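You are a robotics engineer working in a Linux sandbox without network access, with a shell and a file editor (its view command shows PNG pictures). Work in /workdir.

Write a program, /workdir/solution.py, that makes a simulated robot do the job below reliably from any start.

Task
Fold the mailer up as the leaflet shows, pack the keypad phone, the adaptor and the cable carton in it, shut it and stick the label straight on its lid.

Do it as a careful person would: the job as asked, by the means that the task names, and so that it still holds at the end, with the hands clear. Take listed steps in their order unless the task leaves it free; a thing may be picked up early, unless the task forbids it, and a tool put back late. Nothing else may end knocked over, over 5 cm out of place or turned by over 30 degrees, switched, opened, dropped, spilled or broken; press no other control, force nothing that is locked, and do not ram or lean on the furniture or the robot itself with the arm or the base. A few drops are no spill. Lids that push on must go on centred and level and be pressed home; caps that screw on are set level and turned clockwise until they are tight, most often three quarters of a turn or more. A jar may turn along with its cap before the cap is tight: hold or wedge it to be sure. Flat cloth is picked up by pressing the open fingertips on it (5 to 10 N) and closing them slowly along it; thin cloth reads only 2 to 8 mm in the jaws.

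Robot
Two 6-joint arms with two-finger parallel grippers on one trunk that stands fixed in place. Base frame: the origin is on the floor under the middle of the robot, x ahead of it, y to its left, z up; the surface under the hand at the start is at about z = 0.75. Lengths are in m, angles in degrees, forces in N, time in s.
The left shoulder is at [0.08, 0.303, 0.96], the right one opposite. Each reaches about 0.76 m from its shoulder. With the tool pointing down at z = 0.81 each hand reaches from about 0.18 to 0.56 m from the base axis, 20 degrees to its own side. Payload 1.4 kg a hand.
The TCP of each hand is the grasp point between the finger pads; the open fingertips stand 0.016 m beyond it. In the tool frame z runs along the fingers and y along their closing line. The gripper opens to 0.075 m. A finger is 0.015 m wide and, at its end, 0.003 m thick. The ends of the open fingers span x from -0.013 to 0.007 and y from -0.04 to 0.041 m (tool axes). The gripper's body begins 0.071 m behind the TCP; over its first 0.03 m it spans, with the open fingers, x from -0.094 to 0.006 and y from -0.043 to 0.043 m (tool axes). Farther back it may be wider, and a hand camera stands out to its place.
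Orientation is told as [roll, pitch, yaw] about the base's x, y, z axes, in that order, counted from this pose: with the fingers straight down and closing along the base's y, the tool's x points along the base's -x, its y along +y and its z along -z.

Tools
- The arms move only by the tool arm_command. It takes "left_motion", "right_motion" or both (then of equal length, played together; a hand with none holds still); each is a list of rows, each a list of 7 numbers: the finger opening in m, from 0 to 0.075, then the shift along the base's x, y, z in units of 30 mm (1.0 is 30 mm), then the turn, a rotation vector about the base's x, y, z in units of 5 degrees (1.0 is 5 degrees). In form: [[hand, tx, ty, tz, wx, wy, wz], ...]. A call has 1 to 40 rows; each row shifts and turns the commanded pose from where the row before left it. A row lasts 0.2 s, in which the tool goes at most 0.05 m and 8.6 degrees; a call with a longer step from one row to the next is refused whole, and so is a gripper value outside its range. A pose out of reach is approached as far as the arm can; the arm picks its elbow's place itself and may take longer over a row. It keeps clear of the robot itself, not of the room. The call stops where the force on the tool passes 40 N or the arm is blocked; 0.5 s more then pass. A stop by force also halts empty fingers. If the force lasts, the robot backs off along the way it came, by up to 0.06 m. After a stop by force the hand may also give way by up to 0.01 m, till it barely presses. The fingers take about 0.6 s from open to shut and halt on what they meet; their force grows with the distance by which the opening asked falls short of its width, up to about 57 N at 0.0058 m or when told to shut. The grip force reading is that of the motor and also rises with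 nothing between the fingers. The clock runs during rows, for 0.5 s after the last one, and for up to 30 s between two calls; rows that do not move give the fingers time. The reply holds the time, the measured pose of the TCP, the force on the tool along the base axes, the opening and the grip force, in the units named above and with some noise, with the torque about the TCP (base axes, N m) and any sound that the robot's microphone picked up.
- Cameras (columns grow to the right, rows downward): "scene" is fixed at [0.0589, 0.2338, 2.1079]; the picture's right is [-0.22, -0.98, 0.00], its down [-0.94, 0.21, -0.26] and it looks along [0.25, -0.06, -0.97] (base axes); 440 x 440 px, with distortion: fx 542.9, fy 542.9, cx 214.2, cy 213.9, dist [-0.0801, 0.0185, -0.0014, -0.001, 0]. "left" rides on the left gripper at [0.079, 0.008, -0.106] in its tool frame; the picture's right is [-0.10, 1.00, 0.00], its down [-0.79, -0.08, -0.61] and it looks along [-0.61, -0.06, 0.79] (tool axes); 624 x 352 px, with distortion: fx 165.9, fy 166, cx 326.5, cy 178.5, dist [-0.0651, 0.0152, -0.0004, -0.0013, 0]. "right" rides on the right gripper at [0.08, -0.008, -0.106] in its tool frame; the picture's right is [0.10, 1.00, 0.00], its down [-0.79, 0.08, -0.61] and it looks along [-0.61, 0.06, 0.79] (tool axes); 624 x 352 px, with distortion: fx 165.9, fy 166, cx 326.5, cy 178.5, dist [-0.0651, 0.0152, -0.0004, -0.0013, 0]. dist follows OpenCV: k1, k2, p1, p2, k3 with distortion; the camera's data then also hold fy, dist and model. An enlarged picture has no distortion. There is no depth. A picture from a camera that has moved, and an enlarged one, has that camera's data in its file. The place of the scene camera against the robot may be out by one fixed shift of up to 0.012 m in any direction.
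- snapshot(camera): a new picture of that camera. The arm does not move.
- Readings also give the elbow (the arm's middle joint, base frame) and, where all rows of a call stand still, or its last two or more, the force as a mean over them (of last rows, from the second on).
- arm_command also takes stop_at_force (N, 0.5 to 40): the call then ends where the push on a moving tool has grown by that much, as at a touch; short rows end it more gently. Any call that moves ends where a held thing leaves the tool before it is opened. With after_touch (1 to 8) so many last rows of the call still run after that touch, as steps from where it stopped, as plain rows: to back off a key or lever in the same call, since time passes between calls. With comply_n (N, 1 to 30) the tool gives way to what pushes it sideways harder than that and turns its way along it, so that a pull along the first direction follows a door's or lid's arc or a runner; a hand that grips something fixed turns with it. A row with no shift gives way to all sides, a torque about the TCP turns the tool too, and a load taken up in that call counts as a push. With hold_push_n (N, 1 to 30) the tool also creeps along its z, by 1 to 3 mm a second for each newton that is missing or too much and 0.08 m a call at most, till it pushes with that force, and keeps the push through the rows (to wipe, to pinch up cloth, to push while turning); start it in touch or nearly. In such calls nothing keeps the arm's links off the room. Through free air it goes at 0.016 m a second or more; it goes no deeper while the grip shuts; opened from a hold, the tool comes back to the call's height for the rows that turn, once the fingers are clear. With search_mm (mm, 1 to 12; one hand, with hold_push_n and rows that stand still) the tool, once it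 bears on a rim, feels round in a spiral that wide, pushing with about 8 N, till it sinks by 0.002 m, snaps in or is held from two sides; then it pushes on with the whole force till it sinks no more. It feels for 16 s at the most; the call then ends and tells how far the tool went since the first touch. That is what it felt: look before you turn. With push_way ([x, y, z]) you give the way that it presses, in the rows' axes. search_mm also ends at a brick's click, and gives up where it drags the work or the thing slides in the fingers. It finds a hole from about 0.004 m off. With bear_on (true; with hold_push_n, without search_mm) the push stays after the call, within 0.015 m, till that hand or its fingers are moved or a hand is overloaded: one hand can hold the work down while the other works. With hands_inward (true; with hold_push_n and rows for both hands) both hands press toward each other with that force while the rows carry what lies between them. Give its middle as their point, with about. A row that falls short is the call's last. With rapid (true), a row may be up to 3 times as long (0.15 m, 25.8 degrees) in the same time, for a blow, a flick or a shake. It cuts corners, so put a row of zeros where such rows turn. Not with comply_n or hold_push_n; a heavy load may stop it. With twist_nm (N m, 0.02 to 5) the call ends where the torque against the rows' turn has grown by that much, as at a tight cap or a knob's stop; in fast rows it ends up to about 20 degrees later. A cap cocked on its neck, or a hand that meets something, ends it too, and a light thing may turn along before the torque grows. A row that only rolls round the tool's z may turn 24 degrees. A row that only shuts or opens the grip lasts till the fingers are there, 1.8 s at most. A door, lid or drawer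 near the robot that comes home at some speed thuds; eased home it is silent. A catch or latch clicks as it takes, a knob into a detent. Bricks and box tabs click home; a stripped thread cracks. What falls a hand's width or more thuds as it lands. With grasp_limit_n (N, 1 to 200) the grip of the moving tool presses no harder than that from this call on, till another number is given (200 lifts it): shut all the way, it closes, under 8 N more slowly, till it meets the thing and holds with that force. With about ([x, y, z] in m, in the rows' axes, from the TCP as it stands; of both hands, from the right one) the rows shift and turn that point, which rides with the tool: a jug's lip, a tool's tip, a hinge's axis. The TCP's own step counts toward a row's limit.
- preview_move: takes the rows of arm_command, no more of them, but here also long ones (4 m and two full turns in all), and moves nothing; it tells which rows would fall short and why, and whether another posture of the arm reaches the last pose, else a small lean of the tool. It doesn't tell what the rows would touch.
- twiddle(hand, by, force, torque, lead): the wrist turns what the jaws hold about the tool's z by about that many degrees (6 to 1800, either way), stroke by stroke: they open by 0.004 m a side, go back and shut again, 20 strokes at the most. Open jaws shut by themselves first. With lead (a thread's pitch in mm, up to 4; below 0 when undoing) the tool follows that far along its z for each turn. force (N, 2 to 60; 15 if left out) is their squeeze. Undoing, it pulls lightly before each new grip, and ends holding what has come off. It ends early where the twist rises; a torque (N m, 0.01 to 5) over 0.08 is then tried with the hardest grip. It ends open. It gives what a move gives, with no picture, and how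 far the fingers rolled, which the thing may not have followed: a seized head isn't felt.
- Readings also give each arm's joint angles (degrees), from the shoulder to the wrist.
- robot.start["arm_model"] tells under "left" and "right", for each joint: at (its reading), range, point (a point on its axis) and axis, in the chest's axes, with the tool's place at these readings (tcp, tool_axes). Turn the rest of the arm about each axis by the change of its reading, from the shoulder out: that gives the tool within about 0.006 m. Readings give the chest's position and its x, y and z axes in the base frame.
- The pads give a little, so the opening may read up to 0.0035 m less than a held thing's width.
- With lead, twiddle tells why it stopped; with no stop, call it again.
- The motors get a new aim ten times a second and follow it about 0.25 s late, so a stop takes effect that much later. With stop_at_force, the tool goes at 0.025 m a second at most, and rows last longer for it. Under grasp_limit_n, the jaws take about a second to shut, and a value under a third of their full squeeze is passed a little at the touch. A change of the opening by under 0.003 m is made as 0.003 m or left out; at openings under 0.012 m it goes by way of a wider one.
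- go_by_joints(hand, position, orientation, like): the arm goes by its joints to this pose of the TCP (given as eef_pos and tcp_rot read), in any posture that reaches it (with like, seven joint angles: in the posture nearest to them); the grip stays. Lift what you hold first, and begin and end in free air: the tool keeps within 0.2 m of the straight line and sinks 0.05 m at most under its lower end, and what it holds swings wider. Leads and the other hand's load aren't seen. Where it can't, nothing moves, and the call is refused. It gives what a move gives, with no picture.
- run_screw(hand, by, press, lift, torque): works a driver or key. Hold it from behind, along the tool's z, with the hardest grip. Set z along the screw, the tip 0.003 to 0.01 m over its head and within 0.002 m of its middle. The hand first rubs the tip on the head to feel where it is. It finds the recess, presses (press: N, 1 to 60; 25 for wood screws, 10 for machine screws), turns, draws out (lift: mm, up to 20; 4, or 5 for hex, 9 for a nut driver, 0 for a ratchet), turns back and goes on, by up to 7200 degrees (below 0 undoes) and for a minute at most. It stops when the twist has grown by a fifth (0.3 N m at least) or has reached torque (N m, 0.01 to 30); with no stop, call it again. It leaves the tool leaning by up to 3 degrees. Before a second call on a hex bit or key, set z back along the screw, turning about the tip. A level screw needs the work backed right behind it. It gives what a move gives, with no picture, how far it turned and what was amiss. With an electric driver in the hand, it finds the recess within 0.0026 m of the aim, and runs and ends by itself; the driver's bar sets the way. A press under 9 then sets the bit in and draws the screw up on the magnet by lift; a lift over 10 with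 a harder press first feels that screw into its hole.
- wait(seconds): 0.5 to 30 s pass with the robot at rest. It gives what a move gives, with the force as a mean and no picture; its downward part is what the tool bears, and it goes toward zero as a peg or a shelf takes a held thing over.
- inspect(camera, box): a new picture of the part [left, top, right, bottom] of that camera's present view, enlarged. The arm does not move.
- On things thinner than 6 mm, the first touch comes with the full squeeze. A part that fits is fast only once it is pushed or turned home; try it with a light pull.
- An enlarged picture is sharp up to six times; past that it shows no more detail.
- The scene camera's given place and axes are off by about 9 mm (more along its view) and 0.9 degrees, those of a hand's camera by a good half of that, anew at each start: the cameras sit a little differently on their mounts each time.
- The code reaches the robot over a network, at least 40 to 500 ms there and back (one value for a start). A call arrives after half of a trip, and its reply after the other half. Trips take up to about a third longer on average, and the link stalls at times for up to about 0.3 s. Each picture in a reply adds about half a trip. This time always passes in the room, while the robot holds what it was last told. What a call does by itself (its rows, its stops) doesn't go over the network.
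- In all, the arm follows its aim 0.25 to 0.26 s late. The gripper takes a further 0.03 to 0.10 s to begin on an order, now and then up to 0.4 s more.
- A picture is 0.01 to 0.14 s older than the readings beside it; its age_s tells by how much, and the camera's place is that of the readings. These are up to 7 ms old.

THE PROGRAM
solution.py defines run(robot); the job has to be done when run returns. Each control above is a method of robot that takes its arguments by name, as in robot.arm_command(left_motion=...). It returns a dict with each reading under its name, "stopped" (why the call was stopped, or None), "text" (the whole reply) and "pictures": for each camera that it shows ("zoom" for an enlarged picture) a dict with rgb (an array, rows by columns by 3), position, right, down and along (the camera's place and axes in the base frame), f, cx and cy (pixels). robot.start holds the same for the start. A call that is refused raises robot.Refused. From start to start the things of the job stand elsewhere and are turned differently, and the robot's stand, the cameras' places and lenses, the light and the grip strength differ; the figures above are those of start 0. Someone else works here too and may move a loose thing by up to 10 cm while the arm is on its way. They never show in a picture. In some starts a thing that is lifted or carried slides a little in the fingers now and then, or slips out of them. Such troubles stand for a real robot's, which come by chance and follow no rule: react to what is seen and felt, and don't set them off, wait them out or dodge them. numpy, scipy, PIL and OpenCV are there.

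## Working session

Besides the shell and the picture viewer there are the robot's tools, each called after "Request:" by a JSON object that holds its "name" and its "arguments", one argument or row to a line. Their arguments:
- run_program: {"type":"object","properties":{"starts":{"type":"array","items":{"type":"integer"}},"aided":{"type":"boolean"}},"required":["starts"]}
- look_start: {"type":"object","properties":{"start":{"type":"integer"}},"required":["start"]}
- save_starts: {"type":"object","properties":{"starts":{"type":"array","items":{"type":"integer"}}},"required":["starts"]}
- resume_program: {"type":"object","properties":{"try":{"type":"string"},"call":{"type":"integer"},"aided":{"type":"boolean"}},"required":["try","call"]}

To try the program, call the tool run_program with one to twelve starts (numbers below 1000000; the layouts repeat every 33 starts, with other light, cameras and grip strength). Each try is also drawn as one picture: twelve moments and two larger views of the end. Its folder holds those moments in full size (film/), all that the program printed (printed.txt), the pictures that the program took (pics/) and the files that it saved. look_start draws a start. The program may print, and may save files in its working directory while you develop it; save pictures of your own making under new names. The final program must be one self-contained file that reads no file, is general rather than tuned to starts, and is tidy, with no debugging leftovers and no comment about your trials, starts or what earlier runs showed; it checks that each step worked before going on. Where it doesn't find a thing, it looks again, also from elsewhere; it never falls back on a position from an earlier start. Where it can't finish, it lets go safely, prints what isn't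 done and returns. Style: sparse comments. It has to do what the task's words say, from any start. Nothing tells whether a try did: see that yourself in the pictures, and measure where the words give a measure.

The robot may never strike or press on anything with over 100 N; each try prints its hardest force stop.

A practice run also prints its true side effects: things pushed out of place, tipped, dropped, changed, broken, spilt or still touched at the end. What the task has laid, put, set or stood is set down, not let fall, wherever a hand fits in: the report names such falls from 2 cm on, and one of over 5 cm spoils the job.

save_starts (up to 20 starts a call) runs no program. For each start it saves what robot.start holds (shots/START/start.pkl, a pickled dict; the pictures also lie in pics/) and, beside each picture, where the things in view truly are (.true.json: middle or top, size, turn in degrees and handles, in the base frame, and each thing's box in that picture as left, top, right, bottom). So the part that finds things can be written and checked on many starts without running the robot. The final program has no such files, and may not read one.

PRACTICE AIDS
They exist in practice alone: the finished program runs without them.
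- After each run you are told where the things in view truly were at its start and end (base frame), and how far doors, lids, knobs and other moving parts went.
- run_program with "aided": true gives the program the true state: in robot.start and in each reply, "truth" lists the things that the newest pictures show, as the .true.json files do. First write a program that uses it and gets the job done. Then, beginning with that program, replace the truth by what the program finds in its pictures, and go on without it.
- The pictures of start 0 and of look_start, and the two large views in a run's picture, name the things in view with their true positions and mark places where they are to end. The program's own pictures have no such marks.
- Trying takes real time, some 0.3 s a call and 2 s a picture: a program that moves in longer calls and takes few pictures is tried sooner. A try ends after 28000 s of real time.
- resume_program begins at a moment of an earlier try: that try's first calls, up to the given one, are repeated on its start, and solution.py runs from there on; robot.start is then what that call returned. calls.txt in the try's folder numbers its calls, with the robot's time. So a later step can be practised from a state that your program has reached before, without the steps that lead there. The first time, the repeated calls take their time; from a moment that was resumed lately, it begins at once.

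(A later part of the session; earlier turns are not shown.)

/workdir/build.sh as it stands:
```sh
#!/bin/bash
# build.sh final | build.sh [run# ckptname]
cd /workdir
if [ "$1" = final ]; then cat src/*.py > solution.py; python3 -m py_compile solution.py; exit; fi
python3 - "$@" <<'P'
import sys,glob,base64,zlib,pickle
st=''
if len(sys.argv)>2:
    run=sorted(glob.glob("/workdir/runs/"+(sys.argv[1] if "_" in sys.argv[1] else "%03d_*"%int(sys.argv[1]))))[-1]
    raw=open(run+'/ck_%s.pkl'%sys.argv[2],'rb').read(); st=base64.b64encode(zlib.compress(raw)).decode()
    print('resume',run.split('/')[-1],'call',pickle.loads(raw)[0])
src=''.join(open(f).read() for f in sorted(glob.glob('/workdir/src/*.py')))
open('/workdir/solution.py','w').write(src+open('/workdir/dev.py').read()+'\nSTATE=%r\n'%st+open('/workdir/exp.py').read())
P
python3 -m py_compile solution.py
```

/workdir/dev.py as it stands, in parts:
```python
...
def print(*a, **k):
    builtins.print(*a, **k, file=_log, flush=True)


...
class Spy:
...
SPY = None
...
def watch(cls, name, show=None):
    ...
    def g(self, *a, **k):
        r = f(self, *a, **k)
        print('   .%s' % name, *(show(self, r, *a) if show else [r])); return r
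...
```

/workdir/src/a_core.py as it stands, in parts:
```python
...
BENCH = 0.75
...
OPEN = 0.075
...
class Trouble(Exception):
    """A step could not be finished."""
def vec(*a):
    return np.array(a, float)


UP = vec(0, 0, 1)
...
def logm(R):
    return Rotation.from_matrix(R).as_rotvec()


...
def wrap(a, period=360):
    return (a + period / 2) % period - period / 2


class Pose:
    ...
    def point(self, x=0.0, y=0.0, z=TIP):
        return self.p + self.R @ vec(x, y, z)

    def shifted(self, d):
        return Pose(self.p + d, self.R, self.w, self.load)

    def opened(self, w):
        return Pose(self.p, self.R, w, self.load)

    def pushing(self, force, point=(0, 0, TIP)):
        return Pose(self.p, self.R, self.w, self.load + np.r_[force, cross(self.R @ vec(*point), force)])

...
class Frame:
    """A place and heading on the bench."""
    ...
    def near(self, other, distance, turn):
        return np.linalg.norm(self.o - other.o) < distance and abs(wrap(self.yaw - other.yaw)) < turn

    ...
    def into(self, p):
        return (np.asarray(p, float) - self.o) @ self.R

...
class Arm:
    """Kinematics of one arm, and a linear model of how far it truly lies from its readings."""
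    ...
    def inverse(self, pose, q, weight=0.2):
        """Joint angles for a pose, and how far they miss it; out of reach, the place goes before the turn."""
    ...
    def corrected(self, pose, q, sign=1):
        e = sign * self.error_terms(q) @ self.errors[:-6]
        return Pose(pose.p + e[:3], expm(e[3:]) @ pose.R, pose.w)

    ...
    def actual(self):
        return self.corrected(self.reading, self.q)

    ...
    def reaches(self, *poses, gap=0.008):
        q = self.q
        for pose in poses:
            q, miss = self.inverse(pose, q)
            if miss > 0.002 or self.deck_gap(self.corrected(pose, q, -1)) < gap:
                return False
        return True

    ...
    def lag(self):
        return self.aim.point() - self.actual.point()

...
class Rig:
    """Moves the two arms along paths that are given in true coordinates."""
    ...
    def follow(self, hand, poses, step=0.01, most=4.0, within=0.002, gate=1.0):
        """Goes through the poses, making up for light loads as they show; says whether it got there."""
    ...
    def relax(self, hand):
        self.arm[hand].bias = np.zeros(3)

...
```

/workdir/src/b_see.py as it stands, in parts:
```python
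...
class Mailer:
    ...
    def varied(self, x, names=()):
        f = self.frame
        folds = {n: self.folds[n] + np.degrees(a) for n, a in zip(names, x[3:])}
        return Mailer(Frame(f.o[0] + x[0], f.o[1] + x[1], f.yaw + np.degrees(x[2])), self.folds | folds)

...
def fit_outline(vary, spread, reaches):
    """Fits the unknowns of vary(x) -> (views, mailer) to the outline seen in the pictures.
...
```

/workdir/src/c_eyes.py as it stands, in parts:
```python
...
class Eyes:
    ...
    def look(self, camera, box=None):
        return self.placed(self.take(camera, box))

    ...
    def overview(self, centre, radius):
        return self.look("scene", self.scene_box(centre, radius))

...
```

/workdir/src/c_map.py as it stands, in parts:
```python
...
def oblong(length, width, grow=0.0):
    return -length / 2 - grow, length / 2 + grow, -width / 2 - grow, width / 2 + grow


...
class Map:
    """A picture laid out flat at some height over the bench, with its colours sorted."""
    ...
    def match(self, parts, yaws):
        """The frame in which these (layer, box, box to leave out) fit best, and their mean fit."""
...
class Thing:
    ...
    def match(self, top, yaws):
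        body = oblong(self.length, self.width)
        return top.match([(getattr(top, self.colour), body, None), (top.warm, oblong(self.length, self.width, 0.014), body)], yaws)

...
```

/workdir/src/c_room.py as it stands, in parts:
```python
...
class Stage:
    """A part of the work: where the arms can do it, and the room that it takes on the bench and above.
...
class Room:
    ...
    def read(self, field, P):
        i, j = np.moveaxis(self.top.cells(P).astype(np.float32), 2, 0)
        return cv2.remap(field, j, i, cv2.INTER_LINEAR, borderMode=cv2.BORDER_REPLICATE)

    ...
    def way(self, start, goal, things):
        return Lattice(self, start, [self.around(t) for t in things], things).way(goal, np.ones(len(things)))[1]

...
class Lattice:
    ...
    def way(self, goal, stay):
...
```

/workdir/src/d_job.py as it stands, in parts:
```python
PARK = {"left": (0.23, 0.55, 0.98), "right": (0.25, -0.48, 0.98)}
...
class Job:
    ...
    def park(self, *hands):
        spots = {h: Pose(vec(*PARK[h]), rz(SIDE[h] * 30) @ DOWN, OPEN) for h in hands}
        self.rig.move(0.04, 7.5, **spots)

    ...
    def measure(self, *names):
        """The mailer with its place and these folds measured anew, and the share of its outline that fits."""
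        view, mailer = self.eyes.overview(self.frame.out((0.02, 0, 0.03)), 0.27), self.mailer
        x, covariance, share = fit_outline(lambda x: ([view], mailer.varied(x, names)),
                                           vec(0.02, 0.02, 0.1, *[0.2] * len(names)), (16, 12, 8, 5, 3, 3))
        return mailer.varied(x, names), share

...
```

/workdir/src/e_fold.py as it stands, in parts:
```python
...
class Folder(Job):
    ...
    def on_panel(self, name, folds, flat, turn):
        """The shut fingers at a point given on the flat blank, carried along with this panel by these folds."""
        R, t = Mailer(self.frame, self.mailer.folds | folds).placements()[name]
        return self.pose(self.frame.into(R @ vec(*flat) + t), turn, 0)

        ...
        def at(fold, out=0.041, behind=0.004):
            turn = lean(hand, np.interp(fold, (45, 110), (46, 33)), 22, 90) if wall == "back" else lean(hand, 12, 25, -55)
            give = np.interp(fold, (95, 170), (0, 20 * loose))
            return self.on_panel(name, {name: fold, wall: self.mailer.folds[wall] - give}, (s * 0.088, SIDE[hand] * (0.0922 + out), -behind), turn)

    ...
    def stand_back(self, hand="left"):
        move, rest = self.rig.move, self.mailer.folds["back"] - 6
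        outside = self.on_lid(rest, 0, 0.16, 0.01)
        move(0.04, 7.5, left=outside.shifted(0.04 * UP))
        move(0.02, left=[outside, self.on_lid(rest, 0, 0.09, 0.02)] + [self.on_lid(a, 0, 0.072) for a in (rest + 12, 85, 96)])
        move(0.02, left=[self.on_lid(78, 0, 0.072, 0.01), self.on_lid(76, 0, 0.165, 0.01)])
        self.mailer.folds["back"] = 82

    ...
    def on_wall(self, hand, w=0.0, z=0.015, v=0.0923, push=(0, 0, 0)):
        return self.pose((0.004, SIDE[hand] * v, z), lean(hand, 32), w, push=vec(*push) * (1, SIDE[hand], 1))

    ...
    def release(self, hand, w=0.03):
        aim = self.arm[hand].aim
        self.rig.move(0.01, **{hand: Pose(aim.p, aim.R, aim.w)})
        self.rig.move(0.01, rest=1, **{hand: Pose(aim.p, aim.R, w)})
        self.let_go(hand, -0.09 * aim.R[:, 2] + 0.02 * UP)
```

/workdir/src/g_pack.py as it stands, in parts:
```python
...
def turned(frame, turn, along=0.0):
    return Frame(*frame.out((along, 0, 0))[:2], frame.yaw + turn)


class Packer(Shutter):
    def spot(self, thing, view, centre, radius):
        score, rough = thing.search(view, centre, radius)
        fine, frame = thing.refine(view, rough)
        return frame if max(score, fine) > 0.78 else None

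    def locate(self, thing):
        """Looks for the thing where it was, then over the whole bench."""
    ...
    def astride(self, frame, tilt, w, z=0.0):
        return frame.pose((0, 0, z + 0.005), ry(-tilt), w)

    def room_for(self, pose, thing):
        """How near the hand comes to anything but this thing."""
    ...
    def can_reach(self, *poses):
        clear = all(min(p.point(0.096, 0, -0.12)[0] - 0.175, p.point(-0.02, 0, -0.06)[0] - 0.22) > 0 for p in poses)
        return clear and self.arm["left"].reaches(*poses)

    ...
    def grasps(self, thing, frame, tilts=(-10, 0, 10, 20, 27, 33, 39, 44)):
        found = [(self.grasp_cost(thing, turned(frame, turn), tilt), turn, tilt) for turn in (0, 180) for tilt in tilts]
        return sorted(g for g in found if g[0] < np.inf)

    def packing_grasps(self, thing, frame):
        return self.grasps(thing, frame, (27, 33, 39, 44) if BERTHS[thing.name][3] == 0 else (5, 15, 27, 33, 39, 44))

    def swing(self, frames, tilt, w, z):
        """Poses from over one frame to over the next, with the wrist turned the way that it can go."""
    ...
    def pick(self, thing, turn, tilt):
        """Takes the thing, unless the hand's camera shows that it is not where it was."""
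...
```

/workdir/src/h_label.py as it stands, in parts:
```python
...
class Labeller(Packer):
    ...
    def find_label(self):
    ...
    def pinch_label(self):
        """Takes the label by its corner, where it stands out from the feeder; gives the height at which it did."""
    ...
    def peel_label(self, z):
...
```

View /workdir/view/a.png

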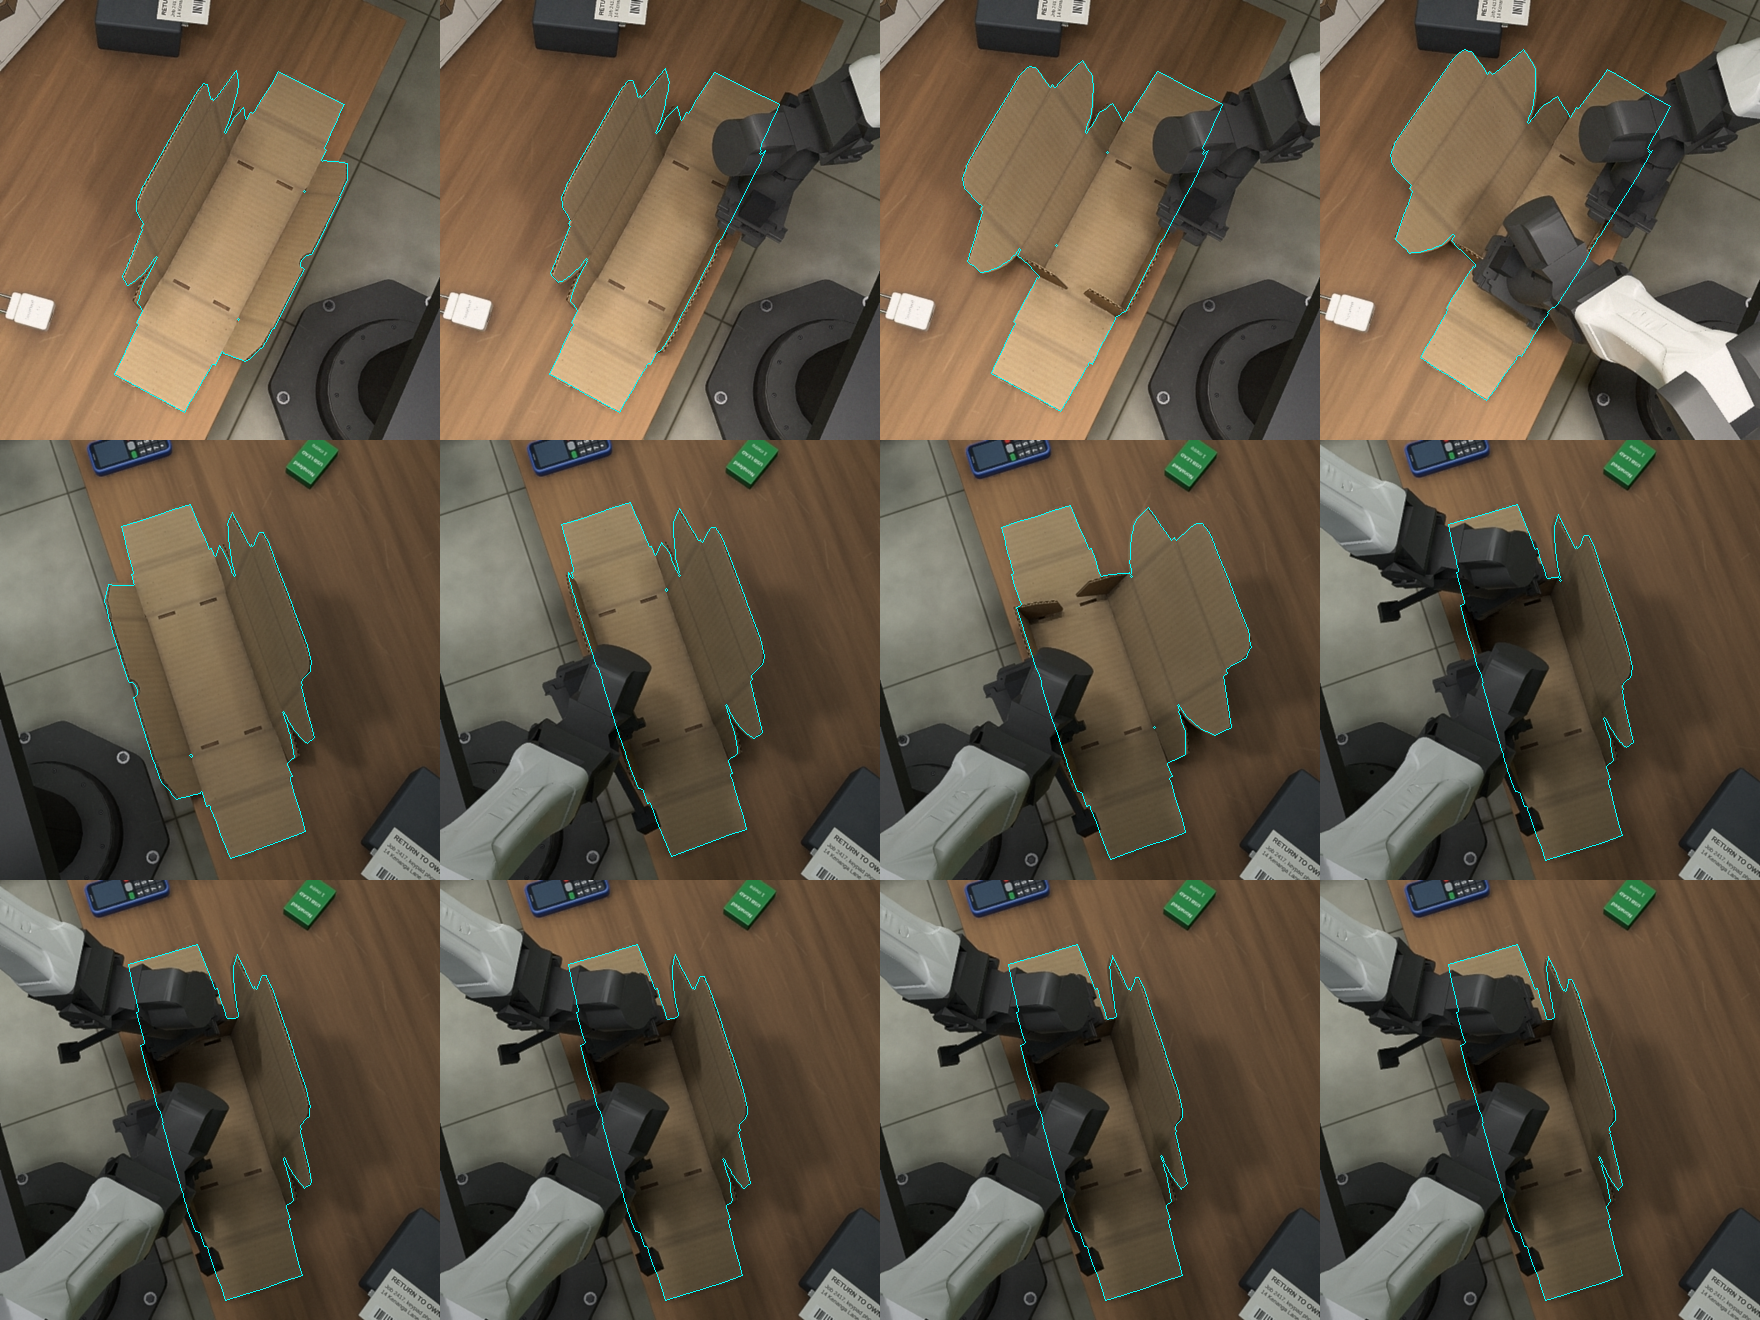

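```bash
cd /workdir && cat > /tmp/ed.py <<'E'
class Ed:
    def __init__(s,p): s.p='/workdir/'+p; s.s=open(s.p).read()
    def __call__(s,a,b):
        assert s.s.count(a)==1,(s.s.count(a),a)
        s.s=s.s.replace(a,b); open(s.p,'w').write(s.s)
E
cp /tmp/ed.py tools/ed.py; python3 - <<'E'
exec(open('/workdir/tools/ed.py').read())
r=Ed('src/a_core.py')
r('''        self.reply = robot.start

''','''        self.reply = robot.start
        self.clicks = 0

''')
r('''            arm.read(self.reply)
        return self.reply["stopped"]
''','''            arm.read(self.reply)
        self.clicks += self.reply["text"].count("click")
        return self.reply["stopped"]

    def previews(self, hand, poses):
        """Whether the robot itself finds these poses in reach, one after the other."""
        arm, rows = self.arm[hand], []
        q, last = arm.q, arm.command
        for pose in poses:
            q, _ = arm.inverse(pose, q)
            pose = arm.corrected(pose, q, -1)
            rows.append([float(pose.w), *((pose.p - last.p) / 0.03).tolist(), *(np.degrees(logm(pose.R @ last.R.T)) / 5).tolist()])
            last = pose
        return "fall short" not in self.robot.preview_move(**{hand + "_motion": rows})["text"]
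''')
r=Ed('src/b_see.py')
r('''    return found, (px + normal * offset[:, None])[found], normal[found], use.sum()
''','''    unhidden = use & (hue[:, len(s) // 2 - 8, 1] > 0.25) & (hue[:, len(s) // 2 + 8, 1] > 0.36)
    return found, (px + normal * offset[:, None])[found], normal[found], max(unhidden.sum(), 0.4 * use.sum())
''')
r('''the share of the outline that was found where it should be''','''the share of the unhidden outline that was found where it should be''')
r=Ed('src/c_map.py')
r('''        self.plain = (1 - self.warm) * (1 - self.green) * self.seen
''','''        self.cold = (1 - self.warm) * self.seen
        self.plain = self.cold * (1 - self.green)
''')
r('''    def match(self, top, yaws):
        body = oblong(self.length, self.width)
        return top.match([(getattr(top, self.colour), body, None),''','''    def match(self, top, yaws, colour=None):
        body = oblong(self.length, self.width)
        return top.match([(getattr(top, colour or self.colour), body, None),''')
r('''    def refine(self''','''    def in_place(self, view):
        score, frame = self.match(Map(view, self.frame.o, 0.11, 0.003, self.height / 2), self.frame.yaw + np.arange(-24, 25, 6), "cold")
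        return score > 0.72 and frame.near(self.frame, 0.022, 15)

    def refine(self''')
r=Ed('src/c_room.py')
r('''Stage(((0, 0.395, 0.415, -0.01, 0.05), (10, 0.395, 0.43, -0.03, 0.09), (20, 0.39, 0.41, -0.01, 0.09)), (0.41, 0.02, 3)''',
  '''Stage(((0, 0.37, 0.415, -0.01, 0.05), (10, 0.37, 0.43, -0.03, 0.09), (20, 0.365, 0.41, -0.01, 0.09)), (0.405, 0.02, 3)''')
r('''"left": Stage(((-5, 0.38, 0.44, -0.09, 0.1), (0, 0.37, 0.44, -0.09, 0.12), (10, 0.38, 0.44, -0.09, 0.12))''','''"left": Stage(((-5, 0.385, 0.44, -0.09, 0.1), (0, 0.385, 0.44, -0.09, 0.12), (10, 0.395, 0.44, -0.09, 0.12))''')
r('''np.mgrid[0.22:0.68:0.01''','''np.mgrid[0.27:0.68:0.01''')
r=Ed('src/d_job.py')
r("if score > 0.6 and share > 0.4:","if score > 0.6 and share > 0.3:")
r('''    def measure(self, *names):
        """The mailer with its place and these folds measured anew, and the share of its outline that fits."""
        view, mailer = self.eyes.overview(self.frame.out((0.02, 0, 0.03)), 0.27), self.mailer
        x, covariance, share = fit_outline(lambda x: ([view], mailer.varied(x, names)),
                                           vec(0.02, 0.02, 0.1, *[0.2] * len(names)), (16, 12, 8, 5, 3, 3))
        return mailer.varied(x, names), share

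    def track(self, *names):
        self.mailer, share = self.measure(*names)
        return share
''','''    def measure(self, *names, span=0.03):
        """The mailer with its place and these folds measured anew, and the share of its outline that fits."""
        view = self.eyes.overview(self.frame.out((0.02, 0, 0.03)), 0.24 + span)
        rough = match_shape(view, self.mailer, names, span, 400 * span)
        x, _, share = fit_outline(lambda x: ([view], rough.varied(x, names)), vec(0.02, 0.02, 0.1, *[0.2] * len(names)), (8, 5, 3, 3))
        return rough.varied(x, names), share

    def track(self, *names):
        """Follows the mailer, looking farther afield if need be; says whether it was seen."""
        for span in (0.03, 0.12):
            mailer, share = self.measure(*names, span=span)
            if share > 0.42:
                self.mailer = mailer
                return True
        return False
''')
r=Ed('src/e_fold.py')
r('''    def on_panel(self, name, folds, flat, turn):''','''    def on_panel(self, name, folds, flat, turn, push=0.0):''')
r('''        return self.pose(self.frame.into(R @ vec(*flat) + t), turn, 0)
''','''        return self.pose(self.frame.into(R @ vec(*flat) + t), turn, 0).pushing(push * R[:, 2])
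''')
r('''        def at(fold, out=0.041, behind=0.004):''','''        def at(fold, out=None, behind=0.004, push=0.0):
            out = out or np.interp(fold, (10, 50, 100, 140), (0.041, 0.035, 0.035, 0.04))''')
r('''(0.0922 + out), -behind), turn)''','''(0.0922 + out), -behind), turn, push)''')
r('''[at(a) for a in (25, 50, 75, 100, 125, 150, 172)], within=0.005)''','''[at(a, push=1.2) for a in (25, 50, 75, 100, 125, 148, 172 if wall == "back" else 166)], most=1.8, within=0.008)''')
r('''        self.rig.relax(hand)
        move(1, rest=3, **{hand: self.on_wall(hand, z=0.018, push=-3 * UP)})
        move(1, rest=4, options={"grasp_limit_n": 8}, **{hand: self.on_wall(hand, z=0.018, push=-6 * UP)})
        move(0.005, rest=4, **{hand: self.on_wall(hand, z=0.014, push=-17 * UP)})
        move(0.005, rest=2, options={"grasp_limit_n": 200}, **{hand: self.on_wall(hand, z=0.012, push=-12 * UP)})
''','''        self.rig.relax(hand)
        self.rig.clicks = 0
        for attempt in range(4):
            if attempt:
                move(0.01, rest=1, **{hand: [self.on_wall(hand, z=0.016), self.on_wall(hand, 0.04, 0.018)]})
            move(1, rest=3, **{hand: self.on_wall(hand, z=0.018, push=-3 * UP)})
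            move(1, rest=4, options={"grasp_limit_n": 8}, **{hand: self.on_wall(hand, z=0.018, push=-6 * UP)})
            move(0.005, rest=4, **{hand: self.on_wall(hand, z=0.014, push=-17 * UP)})
            move(0.005, rest=2, options={"grasp_limit_n": 200}, **{hand: self.on_wall(hand, z=0.012, push=-12 * UP)})
            move(rest=1, **{hand: self.arm[hand].aim})
            if self.rig.clicks:
                break
        else:
            raise Trouble(f"the tabs of the {hand} wall did not click home")
''')
r=Ed('src/g_pack.py')
r('''    def can_reach(self, *poses):
        clear = all(min(p.point(0.096, 0, -0.12)[0] - 0.175, p.point(-0.02, 0, -0.06)[0] - 0.22) > 0 for p in poses)
        return clear and self.arm["left"].reaches(*poses)

''','')
r('''not self.can_reach(pose.shifted(0.075 * UP)''','''not self.arm["left"].reaches(pose.shifted(0.075 * UP)''')
r('''if self.can_reach(first.shifted(0.05 * UP), first.shifted(0.01 * first.R[:, 2]), last) and min(self.room_for(p, thing) for p in (first, last)) > 0.003:
                    self.rig.move(0.04, 7.5, left=[first.shifted(0.12 * UP - 0.06 * first.R[:, 2]), first.shifted(0.05 * UP)])
''','''way = [first.shifted(0.12 * UP - 0.06 * first.R[:, 2]), first.shifted(0.05 * UP), first.shifted(0.01 * first.R[:, 2]), last]
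                if self.arm["left"].reaches(*way[1:]) and min(self.room_for(p, thing) for p in (first, last)) > 0.003 and self.rig.previews("left", way):
                    self.rig.move(0.04, 7.5, left=way[:2])
''')
r('''((30, 0), (42, 0), (15, 0), (0, 0), (42, 90), (52, 90), (60, 90), (0, 90))''','''((30, 0), (42, 0), (15, 0), (0, 0), (42, 90), (52, 90), (60, 90), (0, 90), (-15, 90), (-15, 0), (-28, 90))''')
r('''    def holds(self, thing):''','''    def approach(self, thing, turn, tilt):
        frame, w = turned(thing.frame, turn), min(OPEN, thing.width + 0.024)
        return self.swing([Frame(*PARK["left"][:2], 30), frame], tilt, w, 0.13)[1:] + [self.astride(frame, tilt, w, z) for z in (0.065, 0.03, 0)]

    def feasible(self, thing, grasps):
        return [g for g in grasps[:6] if self.rig.previews("left", self.approach(thing, *g[1:]))]

    def holds(self, thing):''')
r('''    def pick(self, thing, turn, tilt):
        """Takes the thing, unless the hand's camera shows that it is not where it was."""
        move, arm, w = self.rig.move, self.arm["left"], min(OPEN, thing.width + 0.024)
        frame = turned(thing.frame, turn)
        move(0.04, 7.5, left=self.swing([Frame(*PARK["left"][:2], 30), frame], tilt, w, 0.13)[1:])
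        move(0.02, left=self.astride(frame, tilt, w, 0.065))
        seen = self.spot(thing, self.eyes.look("left"), frame.o, 0.09)
        if seen is None or np.linalg.norm(seen.o - frame.o) > 0.022 or abs(wrap(seen.yaw - frame.yaw, 180)) > 14:
            return False
        self.rig.follow("left", [self.astride(frame, tilt, w, 0.03)], 0.015, 1)
        move(0.01, left=self.astride(frame, tilt, w))
        self.rig.relax("left")
        if arm.lag[2] > -0.009:
            move(1, rest=5, options={"grasp_limit_n": 24}, left=self.astride(frame, tilt, 0))
        if self.holds(thing):
            move(0.02, left=self.astride(frame, tilt, 0, 0.07))
            return self.holds(thing)
        move(1, rest=2, left=self.astride(frame, tilt, w, 0.002))
        return False
''','''    def pick(self, thing, turn, tilt):
        """Takes the thing, unless the hand's camera shows that it is not where it was."""
        move = self.rig.move
        *swing, high, low, down = self.approach(thing, turn, tilt)
        move(0.04, 7.5, left=swing)
        move(0.02, left=high)
        if thing.doubts < 2 and not thing.in_place(self.eyes.look("left")):
            thing.doubts += 1
            return False
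        thing.doubts = 0
        self.rig.follow("left", [low], 0.015, 1)
        arrived = move(0.01, left=down)
        self.rig.relax("left")
        if arrived and self.arm["left"].lag[2] > -0.009:
            move(1, rest=5, options={"grasp_limit_n": 24}, left=down.opened(0))
            if self.holds(thing):
                move(0.02, left=high.opened(0))
                return self.holds(thing)
        move(1, rest=2, left=down.shifted(0.002 * UP))
        move(0.015, left=high)
        return False
''')
r("        grasps = self.grasps(thing, thing.frame)\n","        grasps = self.feasible(thing, self.grasps(thing, thing.frame))\n")
r("            grasps = self.packing_grasps(thing, thing.frame)\n","            grasps = self.feasible(thing, self.packing_grasps(thing, thing.frame))\n")
r=Ed('src/c_map.py')
r("        self.frame = None\n","        self.frame, self.doubts = None, 0\n")
r=Ed('src/z_run.py')
r('''            if (abs(self.frame.o[:2] - goal[:2]) < (0.007, 0.012)).all() and abs(wrap(self.frame.yaw - goal[2])) < 3:
''','''            if (abs(wrap(self.frame.place - goal)) < vec(0.007, 0.012, 3) * (1 + attempt / 8)).all():
''')
r('''        self.track("back", "left back ear", "left front ear")
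        self.stand_back()
        self.stand_front''','''        self.track("back")
        for _ in range(3):
            self.stand_back()
            self.track("back")
            if self.mailer.folds["back"] > 72:
                break
        else:
            raise Trouble("the back wall does not stand")
        self.stand_front''')
r("            for _ in range(5):\n                self.locate(thing)","            for _ in range(7):\n                self.locate(thing)")
r('''    def steps(self):''','''    def stand_clear(self):
        """Lets go of whatever the hands hold, without dropping it, and takes them away."""
        for hand, arm in self.arm.items():
            self.rig.relax(hand)
            if arm.actual.p[2] < BENCH + 0.2:
                arm.aim = arm.actual.opened(arm.aim.w)
                self.release(hand, min(OPEN, arm.reading.w + 0.025))
            self.park(hand)

    def steps(self):''')
r=Ed('dev.py')
r("watch(Job, 'measure', lambda j, r, *a: [{n: round(r[0].folds[n], 1) for n in a}","watch(Job, 'measure', lambda j, r, *a: [{n: round(float(r[0].folds[n]), 1) for n in a}")
r('''watch(Room, 'plan',''','''watch(Thing, 'in_place')
watch(Rig, 'previews')
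_match = match_shape
MEAS = []


def match_shape(view, mailer, names, span, turn):
    d = {k: v for k, v in vars(view).items() if k not in ('log', 'hue', 'rgb')}
    MEAS.append((SPY.n, cv2.imencode('.png', view.rgb[..., ::-1])[1], d, SPY.job.eyes.tones['scene'], mailer.frame.place, dict(mailer.folds), names, span, dict(SPY.parts)))
    pickle.dump(MEAS[-1], open('meas_%03d.pkl' % SPY.n, 'wb'))
    return _match(view, mailer, names, span, turn)


watch(Room, 'plan',''')
r('''    builtins.print(res)
''','''    builtins.print(res)
    if res != 'all steps' and 'label' not in res and j.room and not last:
        try:
            j.stand_clear(); j.find_label(); z = j.pinch_label(); z and j.peel_label(z)
        except Exception: print('#### extra', traceback.format_exc()[-500:])
''')
E
./build.sh && cd tools && python3 t_room.py | grep -v "^   " | cut -c1-220; cat t_pack.py | head -40
```

```text
101 0.86 0.90 0.91 0.92 0.86 L0.87 edge 0.303 cost 5.8 (0.385 -0.03 10) (0.395 0.00 5) (0.395 0.00 5) (0.405 0.02 5) (0.405 0.02 5) (0.395 0.06 5) ['key'] 19 gap 29 2.3s
103 0.90 0.91 0.90 0.91 0.90 L0.88 edge 0.183 cost 49.5 (0.365 0.02 20) (0.405 0.05 0) (0.405 0.03 10) (0.410 0.18 5) (0.400 0.06 5) (0.400 0.06 5) ['key', 'ada', 'cab'] 17 gap -17 2.2s
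104 0.89 0.51 0.88 0.94 0.86 L0.81 edge 0.168 cost 57.0 (0.370 0.05 5) (0.405 0.08 5) (0.410 0.06 0) (0.410 0.18 0) (0.400 0.07 5) (0.400 0.07 5) ['ada', 'cab'] 8 gap -34 2.7s
108 0.92 0.71 0.84 0.90 0.88 L0.89 edge 0.233 cost 9.6 (0.405 0.04 5) (0.395 0.08 5) (0.395 0.08 5) (0.405 0.16 5) (0.400 0.06 5) (0.400 0.06 5) ['key', 'cab'] 6 gap 31 2.7s
109 0.89 0.88 0.91 0.92 0.87 L0.93 edge 0.263 cost 10.0 (0.385 0.00 10) (0.405 0.03 5) (0.405 0.03 5) (0.400 0.06 5) (0.400 0.06 5) (0.400 0.06 5) ['key', 'ada', 'cab'] 9 gap 26 2.6s
116 0.89 0.94 0.86 0.92 0.86 L0.90 edge 0.318 cost 5.4 (0.410 0.03 5) (0.410 0.03 5) (0.410 0.03 5) (0.405 0.07 5) (0.405 0.07 5) (0.405 0.07 5) ['ada'] 24 gap 17 1.9s
118 0.88 0.45 0.92 0.92 0.89 L0.89 edge 0.228 cost 9.1 (0.385 -0.01 20) (0.400 0.02 10) (0.400 0.02 10) (0.405 0.09 5) (0.400 0.06 5) (0.400 0.06 5) ['key', 'cab'] 10 gap 15 2.4s
119 0.85 0.89 0.88 0.91 0.83 L0.77 edge 0.358 cost 2.6 (0.415 0.03 0) (0.415 0.03 0) (0.415 0.03 0) (0.415 0.06 5) (0.415 0.06 5) (0.415 0.06 5) [] 8 gap 14 2.0s
120 0.95 0.96 0.87 0.91 0.86 L0.90 edge 0.233 cost 13.8 (0.375 0.00 15) (0.405 0.03 10) (0.405 0.03 10) (0.405 0.10 5) (0.400 0.06 5) (0.400 0.06 5) ['key', 'ada', 'cab'] 11 gap -7 2.6s
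125 0.90 0.97 0.87 0.92 0.86 L0.87 edge 0.183 cost 10.6 (0.370 0.04 0) (0.395 0.06 5) (0.395 0.06 5) (0.405 0.15 0) (0.400 0.06 5) (0.400 0.06 5) ['key', 'ada'] 9 gap 17 2.3s
127 0.88 0.47 0.85 0.89 0.86 L0.76 edge 0.323 cost 5.3 (0.390 0.06 5) (0.390 0.05 0) (0.390 0.05 0) (0.390 0.05 0) (0.390 0.05 0) (0.390 0.07 5) ['key'] 8 gap 46 1.8s
131 0.94 0.99 0.90 0.90 0.88 L0.91 edge 0.298 cost 2.9 (0.390 0.05 0) (0.390 0.05 0) (0.390 0.05 0) (0.405 0.10 0) (0.400 0.06 5) (0.400 0.06 5) [] 7 gap 19 1.9s
exec(open('/workdir/tools/t_room.py').read()); 
_argv=sys.argv; sys.argv=['x']; exec(open('/workdir/tools/dry.py').read().split("exec(open('/workdir/tools/opt.py').read())")[1]); sys.argv=_argv
import json
def truth(s):
    T={}
    for f in glob.glob(f'/workdir/shots/{s}/pics/*.true.json'):
        d=json.load(open(f)); d=d if isinstance(d,list) else d.get('things',d)
        for t in d: T[t['name']]=t
    return T
Packer.pick=lambda s,t,a,b:(print('     pick',t.name[:3],a,b,end=' '),True)[1]
Packer.locate=lambda s,t:True
Packer.holds=lambda s,t:True
for k,d in DATA.items():
    v,m,T,L,out=setup(d); t0=time.time(); room=Room(v,m,T,L); c,frames,way,moved=room.plan(m.frame,T)
    j=object.__new__(Packer); j.__dict__.update(job().__dict__); j.room=room; j.things=T; j.mailer=m; j.park(*HANDS)
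    print(k,*['%s %.2f %.2f %.0f'%(t.name[:3],*t.frame.o[:2],t.frame.yaw) for t in T])
    need=room.needed(frames,way)
    try:
        for t in moved:
            for i in range(3):
                r=j.shift(t,need); print('  -> shift' if r else '  -> draw',t.name[:3],t.frame.o[:2],round(t.frame.yaw),'%.1fs'%(time.time()-t0))
                if r: break
        j.mailer=Mailer(Frame(.41,-.02,0),TRAY); del LOG[:]
        for t in list(T): j.pack(t); print(' packed from',t.frame.o[:2],'miss %.0f'%(1000*max(l[4] for l in LOG)),'%.1fs'%(time.time()-t0)); del LOG[:]
    except Trouble as e: print('TROUBLE',e)
```

```bash
cd /workdir && cat exp.py && grep -c "previews" src/a_core.py src/g_pack.py && grep -n "def stand_clear\|def track\|def match_shape\|def in_place\|def feasible" src/*.py && ./build.sh && echo built && ls runs | tail -3
```

```text
def run(robot): steps(robot)
src/a_core.py:1
src/g_pack.py:2
src/b_see.py:220:def match_shape(view, mailer, names, span, turn):
src/c_map.py:86:    def in_place(self, view):
src/d_job.py:49:    def track(self, *names):
src/g_pack.py:71:    def feasible(self, thing, grasps):
src/z_run.py:148:    def stand_clear(self):
built
085_start4
085_start5
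086_start22
```

Request:
{"name": "run_program", "arguments": {
  "starts": [0,22,5,4,2,11,17,119,127,131,108,109],
  "aided": true
}}

```text
start 0: the program ran to its end; ended at 178 s after 113 calls; force stops 0; side effects: mp label is still touched; picture: runs/087_start0/film.png
truly, at the start (base frame, m): mailer middle [0.418, 0.101, 0.751], turned -94.0 degrees; keypad phone middle [0.325, 0.451, 0.758], turned -173.0 degrees; mailer inside top [0.422, 0.101, 0.753], turned -94.0 degrees; adaptor middle [0.433, 0.417, 0.761], turned -119.0 degrees; cable carton middle [0.59, 0.314, 0.759], turned 108.0 degrees; label middle [0.53, -0.126, 0.825], turned -81.0 degrees; mailer right front ear middle [0.326, -0.009, 0.751], turned to -0.0 degrees (shut 90.0, open 0.0); mailer left front ear middle [0.342, 0.223, 0.751], turned to -0.0 degrees (shut 90.0, open 0.0); mailer right outer wall middle [0.409, -0.026, 0.751], turned to -0.0 degrees (shut 90.0, open 0.0); mailer front wall middle [0.333, 0.107, 0.751], turned to 0.0 degrees (shut 90.0, open 0.0); mailer right wall top middle [0.407, -0.061, 0.751], turned to 0.0 degrees (shut 90.0, open 0.0); mailer left inner wall middle [0.431, 0.298, 0.751], turned to 0.0 degrees (shut 90.0, open 0.0); mailer right inner wall middle [0.405, -0.095, 0.751], turned to 0.0 degrees (shut 90.0, open 0.0); mailer left wall top middle [0.429, 0.263, 0.751], turned to 0.0 degrees (shut 90.0, open 0.0); mailer left outer wall middle [0.426, 0.229, 0.751], turned to -0.0 degrees (shut 90.0, open 0.0); green lead middle [0.353, 0.551, 0.752]
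truly, at the end (base frame, m): mailer middle [0.372, 0.071, 0.752], turned -86.0 degrees; keypad phone middle [0.325, 0.451, 0.758], turned -173.0 degrees; mailer inside top [0.376, 0.071, 0.753], turned -86.0 degrees; adaptor middle [0.433, 0.417, 0.761], turned -119.0 degrees; cable carton middle [0.59, 0.314, 0.759], turned 108.0 degrees; label middle [0.522, -0.097, 0.908], turned -78.0 degrees; label feeder middle [0.581, -0.118, 0.787], turned -81.0 degrees; mailer right back ear middle [0.463, -0.039, 0.752], turned to 0.0 degrees (shut 90.0, open 0.0); mailer right inner wall middle [0.385, -0.125, 0.752], turned to 0.1 degrees (shut 90.0, open 0.0); mailer right lid wing middle [0.548, -0.025, 0.752], turned to 0.1 degrees (shut 90.0, open 0.0); mailer right wall top middle [0.382, -0.091, 0.752], turned to -0.1 degrees (shut 90.0, open 0.0); mailer right outer wall middle [0.38, -0.056, 0.752], turned to 0.1 degrees (shut 90.0, open 0.0); green lead middle [0.353, 0.551, 0.752]; blue lead middle [0.353, 0.663, 0.752]; mailer right front ear middle [0.296, -0.05, 0.757], turned to 0.1 degrees (shut 90.0, open 0.0); mailer back wall middle [0.457, 0.077, 0.752], turned to -0.0 degrees (shut 90.0, open 0.0)
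truly, parts that move: mailer right front ear turns from 90 (shut) to 0 (open) degrees: -0 at the start, -0 to 0.1 on the way, 0.1 at the end; mailer left front ear turns from 90 (shut) to 0 (open) degrees: -0 at the start, -0 to 0.1 on the way, 0.1 at the end; mailer right outer wall turns from 90 (shut) to 0 (open) degrees: -0 at the start, -0 to 0.1 on the way, 0.1 at the end; mailer front wall turns from 90 (shut) to 0 (open) degrees: 0 at the start, 0 to 25.3 on the way, 10.1 at the end; mailer right wall top turns from 90 (shut) to 0 (open) degrees: 0 at the start, -0.1 to 0 on the way, -0.1 at the end; mailer left inner wall turns from 90 (shut) to 0 (open) degrees: 0 at the start, 0 to 0.1 on the way, 0.1 at the end; mailer right inner wall turns from 90 (shut) to 0 (open) degrees: 0 at the start, 0 to 0.1 on the way, 0.1 at the end; mailer left wall top turns from 90 (shut) to 0 (open) degrees: 0 at the start, -0.1 to 0 on the way, -0.1 at the end
exception in fold_ends

start 22: the program ran to its end; ended at 161 s after 102 calls; force stops 0; side effects: mp label is still touched; picture: runs/087_start22/film.png
truly, at the start (base frame, m): mailer middle [0.383, -0.005, 0.751], turned -96.0 degrees; keypad phone middle [0.407, 0.303, 0.758], turned 165.0 degrees; mailer inside top [0.387, -0.005, 0.753], turned -96.0 degrees; adaptor middle [0.557, 0.204, 0.761], turned -84.0 degrees; cable carton middle [0.68, 0.129, 0.759], turned 166.0 degrees; label middle [0.544, -0.313, 0.825], turned -106.0 degrees; mailer right front ear middle [0.287, -0.111, 0.751], turned to -0.0 degrees (shut 90.0, open 0.0); mailer right outer wall middle [0.369, -0.132, 0.751], turned to -0.0 degrees (shut 90.0, open 0.0); mailer right wall top middle [0.365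, -0.166, 0.751], turned to 0.0 degrees (shut 90.0, open 0.0); mailer front wall middle [0.299, 0.005, 0.751], turned to -0.0 degrees (shut 90.0, open 0.0); mailer right inner wall middle [0.361, -0.2, 0.751], turned to 0.0 degrees (shut 90.0, open 0.0); mailer right back ear middle [0.454, -0.13, 0.751], turned to 0.0 degrees (shut 90.0, open 0.0); mailer back wall middle [0.468, -0.014, 0.751], turned to -0.0 degrees (shut 90.0, open 0.0); mailer left front ear middle [0.313, 0.12, 0.751], turned to -0.0 degrees (shut 90.0, open 0.0); mailer left wall top middle [0.401, 0.157, 0.751], turned to 0.0 degrees (shut 90.0, open 0.0); mailer left inner wall middle [0.405, 0.191, 0.751], turned to 0.0 degrees (shut 90.0, open 0.0)
truly, at the end (base frame, m): mailer middle [0.388, -0.003, 0.752], turned -93.0 degrees; keypad phone middle [0.407, 0.303, 0.758], turned 165.0 degrees; mailer inside top [0.392, -0.003, 0.753], turned -93.0 degrees; adaptor middle [0.557, 0.204, 0.761], turned -84.0 degrees; cable carton middle [0.68, 0.129, 0.759], turned 166.0 degrees; label middle [0.546, -0.281, 0.91], turned -102.0 degrees; label feeder middle [0.593, -0.327, 0.787], turned -106.0 degrees; mailer right inner wall middle [0.379, -0.2, 0.752], turned to 0.1 degrees (shut 90.0, open 0.0); mailer right wall top middle [0.381, -0.165, 0.752], turned to -0.1 degrees (shut 90.0, open 0.0); mailer right back ear middle [0.467, -0.123, 0.752], turned to 0.1 degrees (shut 90.0, open 0.0); mailer right lid wing middle [0.553, -0.119, 0.752], turned to 0.0 degrees (shut 90.0, open 0.0); blue lead middle [0.403, 0.513, 0.752]; mailer right outer wall middle [0.382, -0.131, 0.752], turned to 0.2 degrees (shut 90.0, open 0.0); green lead middle [0.403, 0.401, 0.752]; mailer right front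 ear middle [0.299, -0.115, 0.755], turned to 0.0 degrees (shut 90.0, open 0.0); blue plug middle [0.51, 0.537, 0.754], turned -90.0 degrees
truly, parts that move: mailer right front ear turns from 90 (shut) to 0 (open) degrees: -0 at the start, -0 to -0 on the way, 0 at the end; mailer right outer wall turns from 90 (shut) to 0 (open) degrees: -0 at the start, -0 to 0.2 on the way, 0.2 at the end; mailer right wall top turns from 90 (shut) to 0 (open) degrees: 0 at the start, -0.1 to 0 on the way, -0.1 at the end; mailer front wall turns from 90 (shut) to 0 (open) degrees: -0 at the start, -0 to 24.6 on the way, 6.8 at the end; mailer right inner wall turns from 90 (shut) to 0 (open) degrees: 0 at the start, 0 to 0.1 on the way, 0.1 at the end; mailer right back ear turns from 90 (shut) to 0 (open) degrees: 0 at the start, 0 to 0.1 on the way, 0.1 at the end; mailer back wall turns from 90 (shut) to 0 (open) degrees: -0 at the start, -0 to -0 on the way, 0 at the end; mailer left front ear turns from 90 (shut) to 0 (open) degrees: -0 at the start, -0 to -0 on the way, 0 at the end
exception in fold_ends

start 5: the program ran to its end; ended at 209 s after 136 calls; force stops 0; side effects: mp label is still touched; picture: runs/087_start5/film.png
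truly, at the start (base frame, m): mailer middle [0.326, 0.066, 0.751], turned -107.0 degrees; keypad phone middle [0.229, 0.319, 0.758], turned -3.0 degrees; mailer inside top [0.33, 0.065, 0.753], turned -107.0 degrees; adaptor middle [0.342, 0.374, 0.761], turned 0.0 degrees; cable carton middle [0.524, 0.248, 0.759], turned -1.0 degrees; label middle [0.403, -0.262, 0.825], turned -94.0 degrees; mailer right outer wall middle [0.288, -0.055, 0.751], turned to -0.0 degrees (shut 90.0, open 0.0); mailer right wall top middle [0.278, -0.089, 0.751], turned to 0.0 degrees (shut 90.0, open 0.0); mailer right front ear middle [0.211, -0.02, 0.751], turned to -0.0 degrees (shut 90.0, open 0.0); mailer left front ear middle [0.28, 0.202, 0.751], turned to -0.0 degrees (shut 90.0, open 0.0); mailer right inner wall middle [0.268, -0.121, 0.751], turned to 0.0 degrees (shut 90.0, open 0.0); mailer left wall top middle [0.374, 0.221, 0.751], turned to 0.0 degrees (shut 90.0, open 0.0); mailer left inner wall middle [0.384, 0.254, 0.751], turned to 0.0 degrees (shut 90.0, open 0.0); mailer left outer wall middle [0.364, 0.188, 0.751], turned to -0.0 degrees (shut 90.0, open 0.0); mailer right back ear middle [0.372, -0.07, 0.751], turned to 0.0 degrees (shut 90.0, open 0.0); mailer front wall middle [0.245, 0.092, 0.751], turned to 0.0 degrees (shut 90.0, open 0.0)
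truly, at the end (base frame, m): mailer middle [0.377, 0.071, 0.752], turned -87.0 degrees; keypad phone middle [0.229, 0.319, 0.758], turned -3.0 degrees; mailer inside top [0.381, 0.071, 0.753], turned -87.0 degrees; adaptor middle [0.342, 0.374, 0.761], turned 0.0 degrees; cable carton middle [0.542, 0.299, 0.759], turned -91.0 degrees; label middle [0.401, -0.233, 0.912], turned -90.0 degrees; label feeder middle [0.454, -0.265, 0.787], turned -94.0 degrees; blue lead middle [0.303, 0.563, 0.752]; mailer right inner wall middle [0.388, -0.125, 0.752], turned to 0.0 degrees (shut 90.0, open 0.0); green lead middle [0.303, 0.451, 0.752]; mailer right wall top middle [0.386, -0.091, 0.752], turned to 0.4 degrees (shut 90.0, open 0.0); blue plug middle [0.411, 0.539, 0.755], turned -90.0 degrees; blue plug middle [0.41, 0.587, 0.754], turned -90.0 degrees; mailer right outer wall middle [0.384, -0.056, 0.752], turned to 0.0 degrees (shut 90.0, open 0.0); green plug middle [0.412, 0.475, 0.756], turned -90.0 degrees; mailer right front ear middle [0.3, -0.05, 0.756], turned to 0.2 degrees (shut 90.0, open 0.0)
truly, parts that move: mailer right outer wall turns from 90 (shut) to 0 (open) degrees: -0 at the start, -0 to -0 on the way, 0 at the end; mailer right wall top turns from 90 (shut) to 0 (open) degrees: 0 at the start, 0 to 0.4 on the way, 0.4 at the end; mailer right front ear turns from 90 (shut) to 0 (open) degrees: -0 at the start, -0 to 0.2 on the way, 0.2 at the end; mailer left front ear turns from 90 (shut) to 0 (open) degrees: -0 at the start, -0 to -0 on the way, 0 at the end; mailer right inner wall turns from 90 (shut) to 0 (open) degrees: 0 at the start, 0 to 0 on the way, 0 at the end; mailer left wall top turns from 90 (shut) to 0 (open) degrees: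 0 at the start, -0.2 to 0 on the way, -0.2 at the end; mailer left inner wall turns from 90 (shut) to 0 (open) degrees: 0 at the start, 0 to 0.2 on the way, 0.2 at the end; mailer left outer wall turns from 90 (shut) to 0 (open) degrees: -0 at the start, -0 to 0.1 on the way, 0.1 at the end
exception in fold_ends

start 4: the program ran to its end; ended at 353 s after 186 calls; force stops 1, the hardest at 40 N; side effects: mp label is still touched; picture: runs/087_start4/film.png
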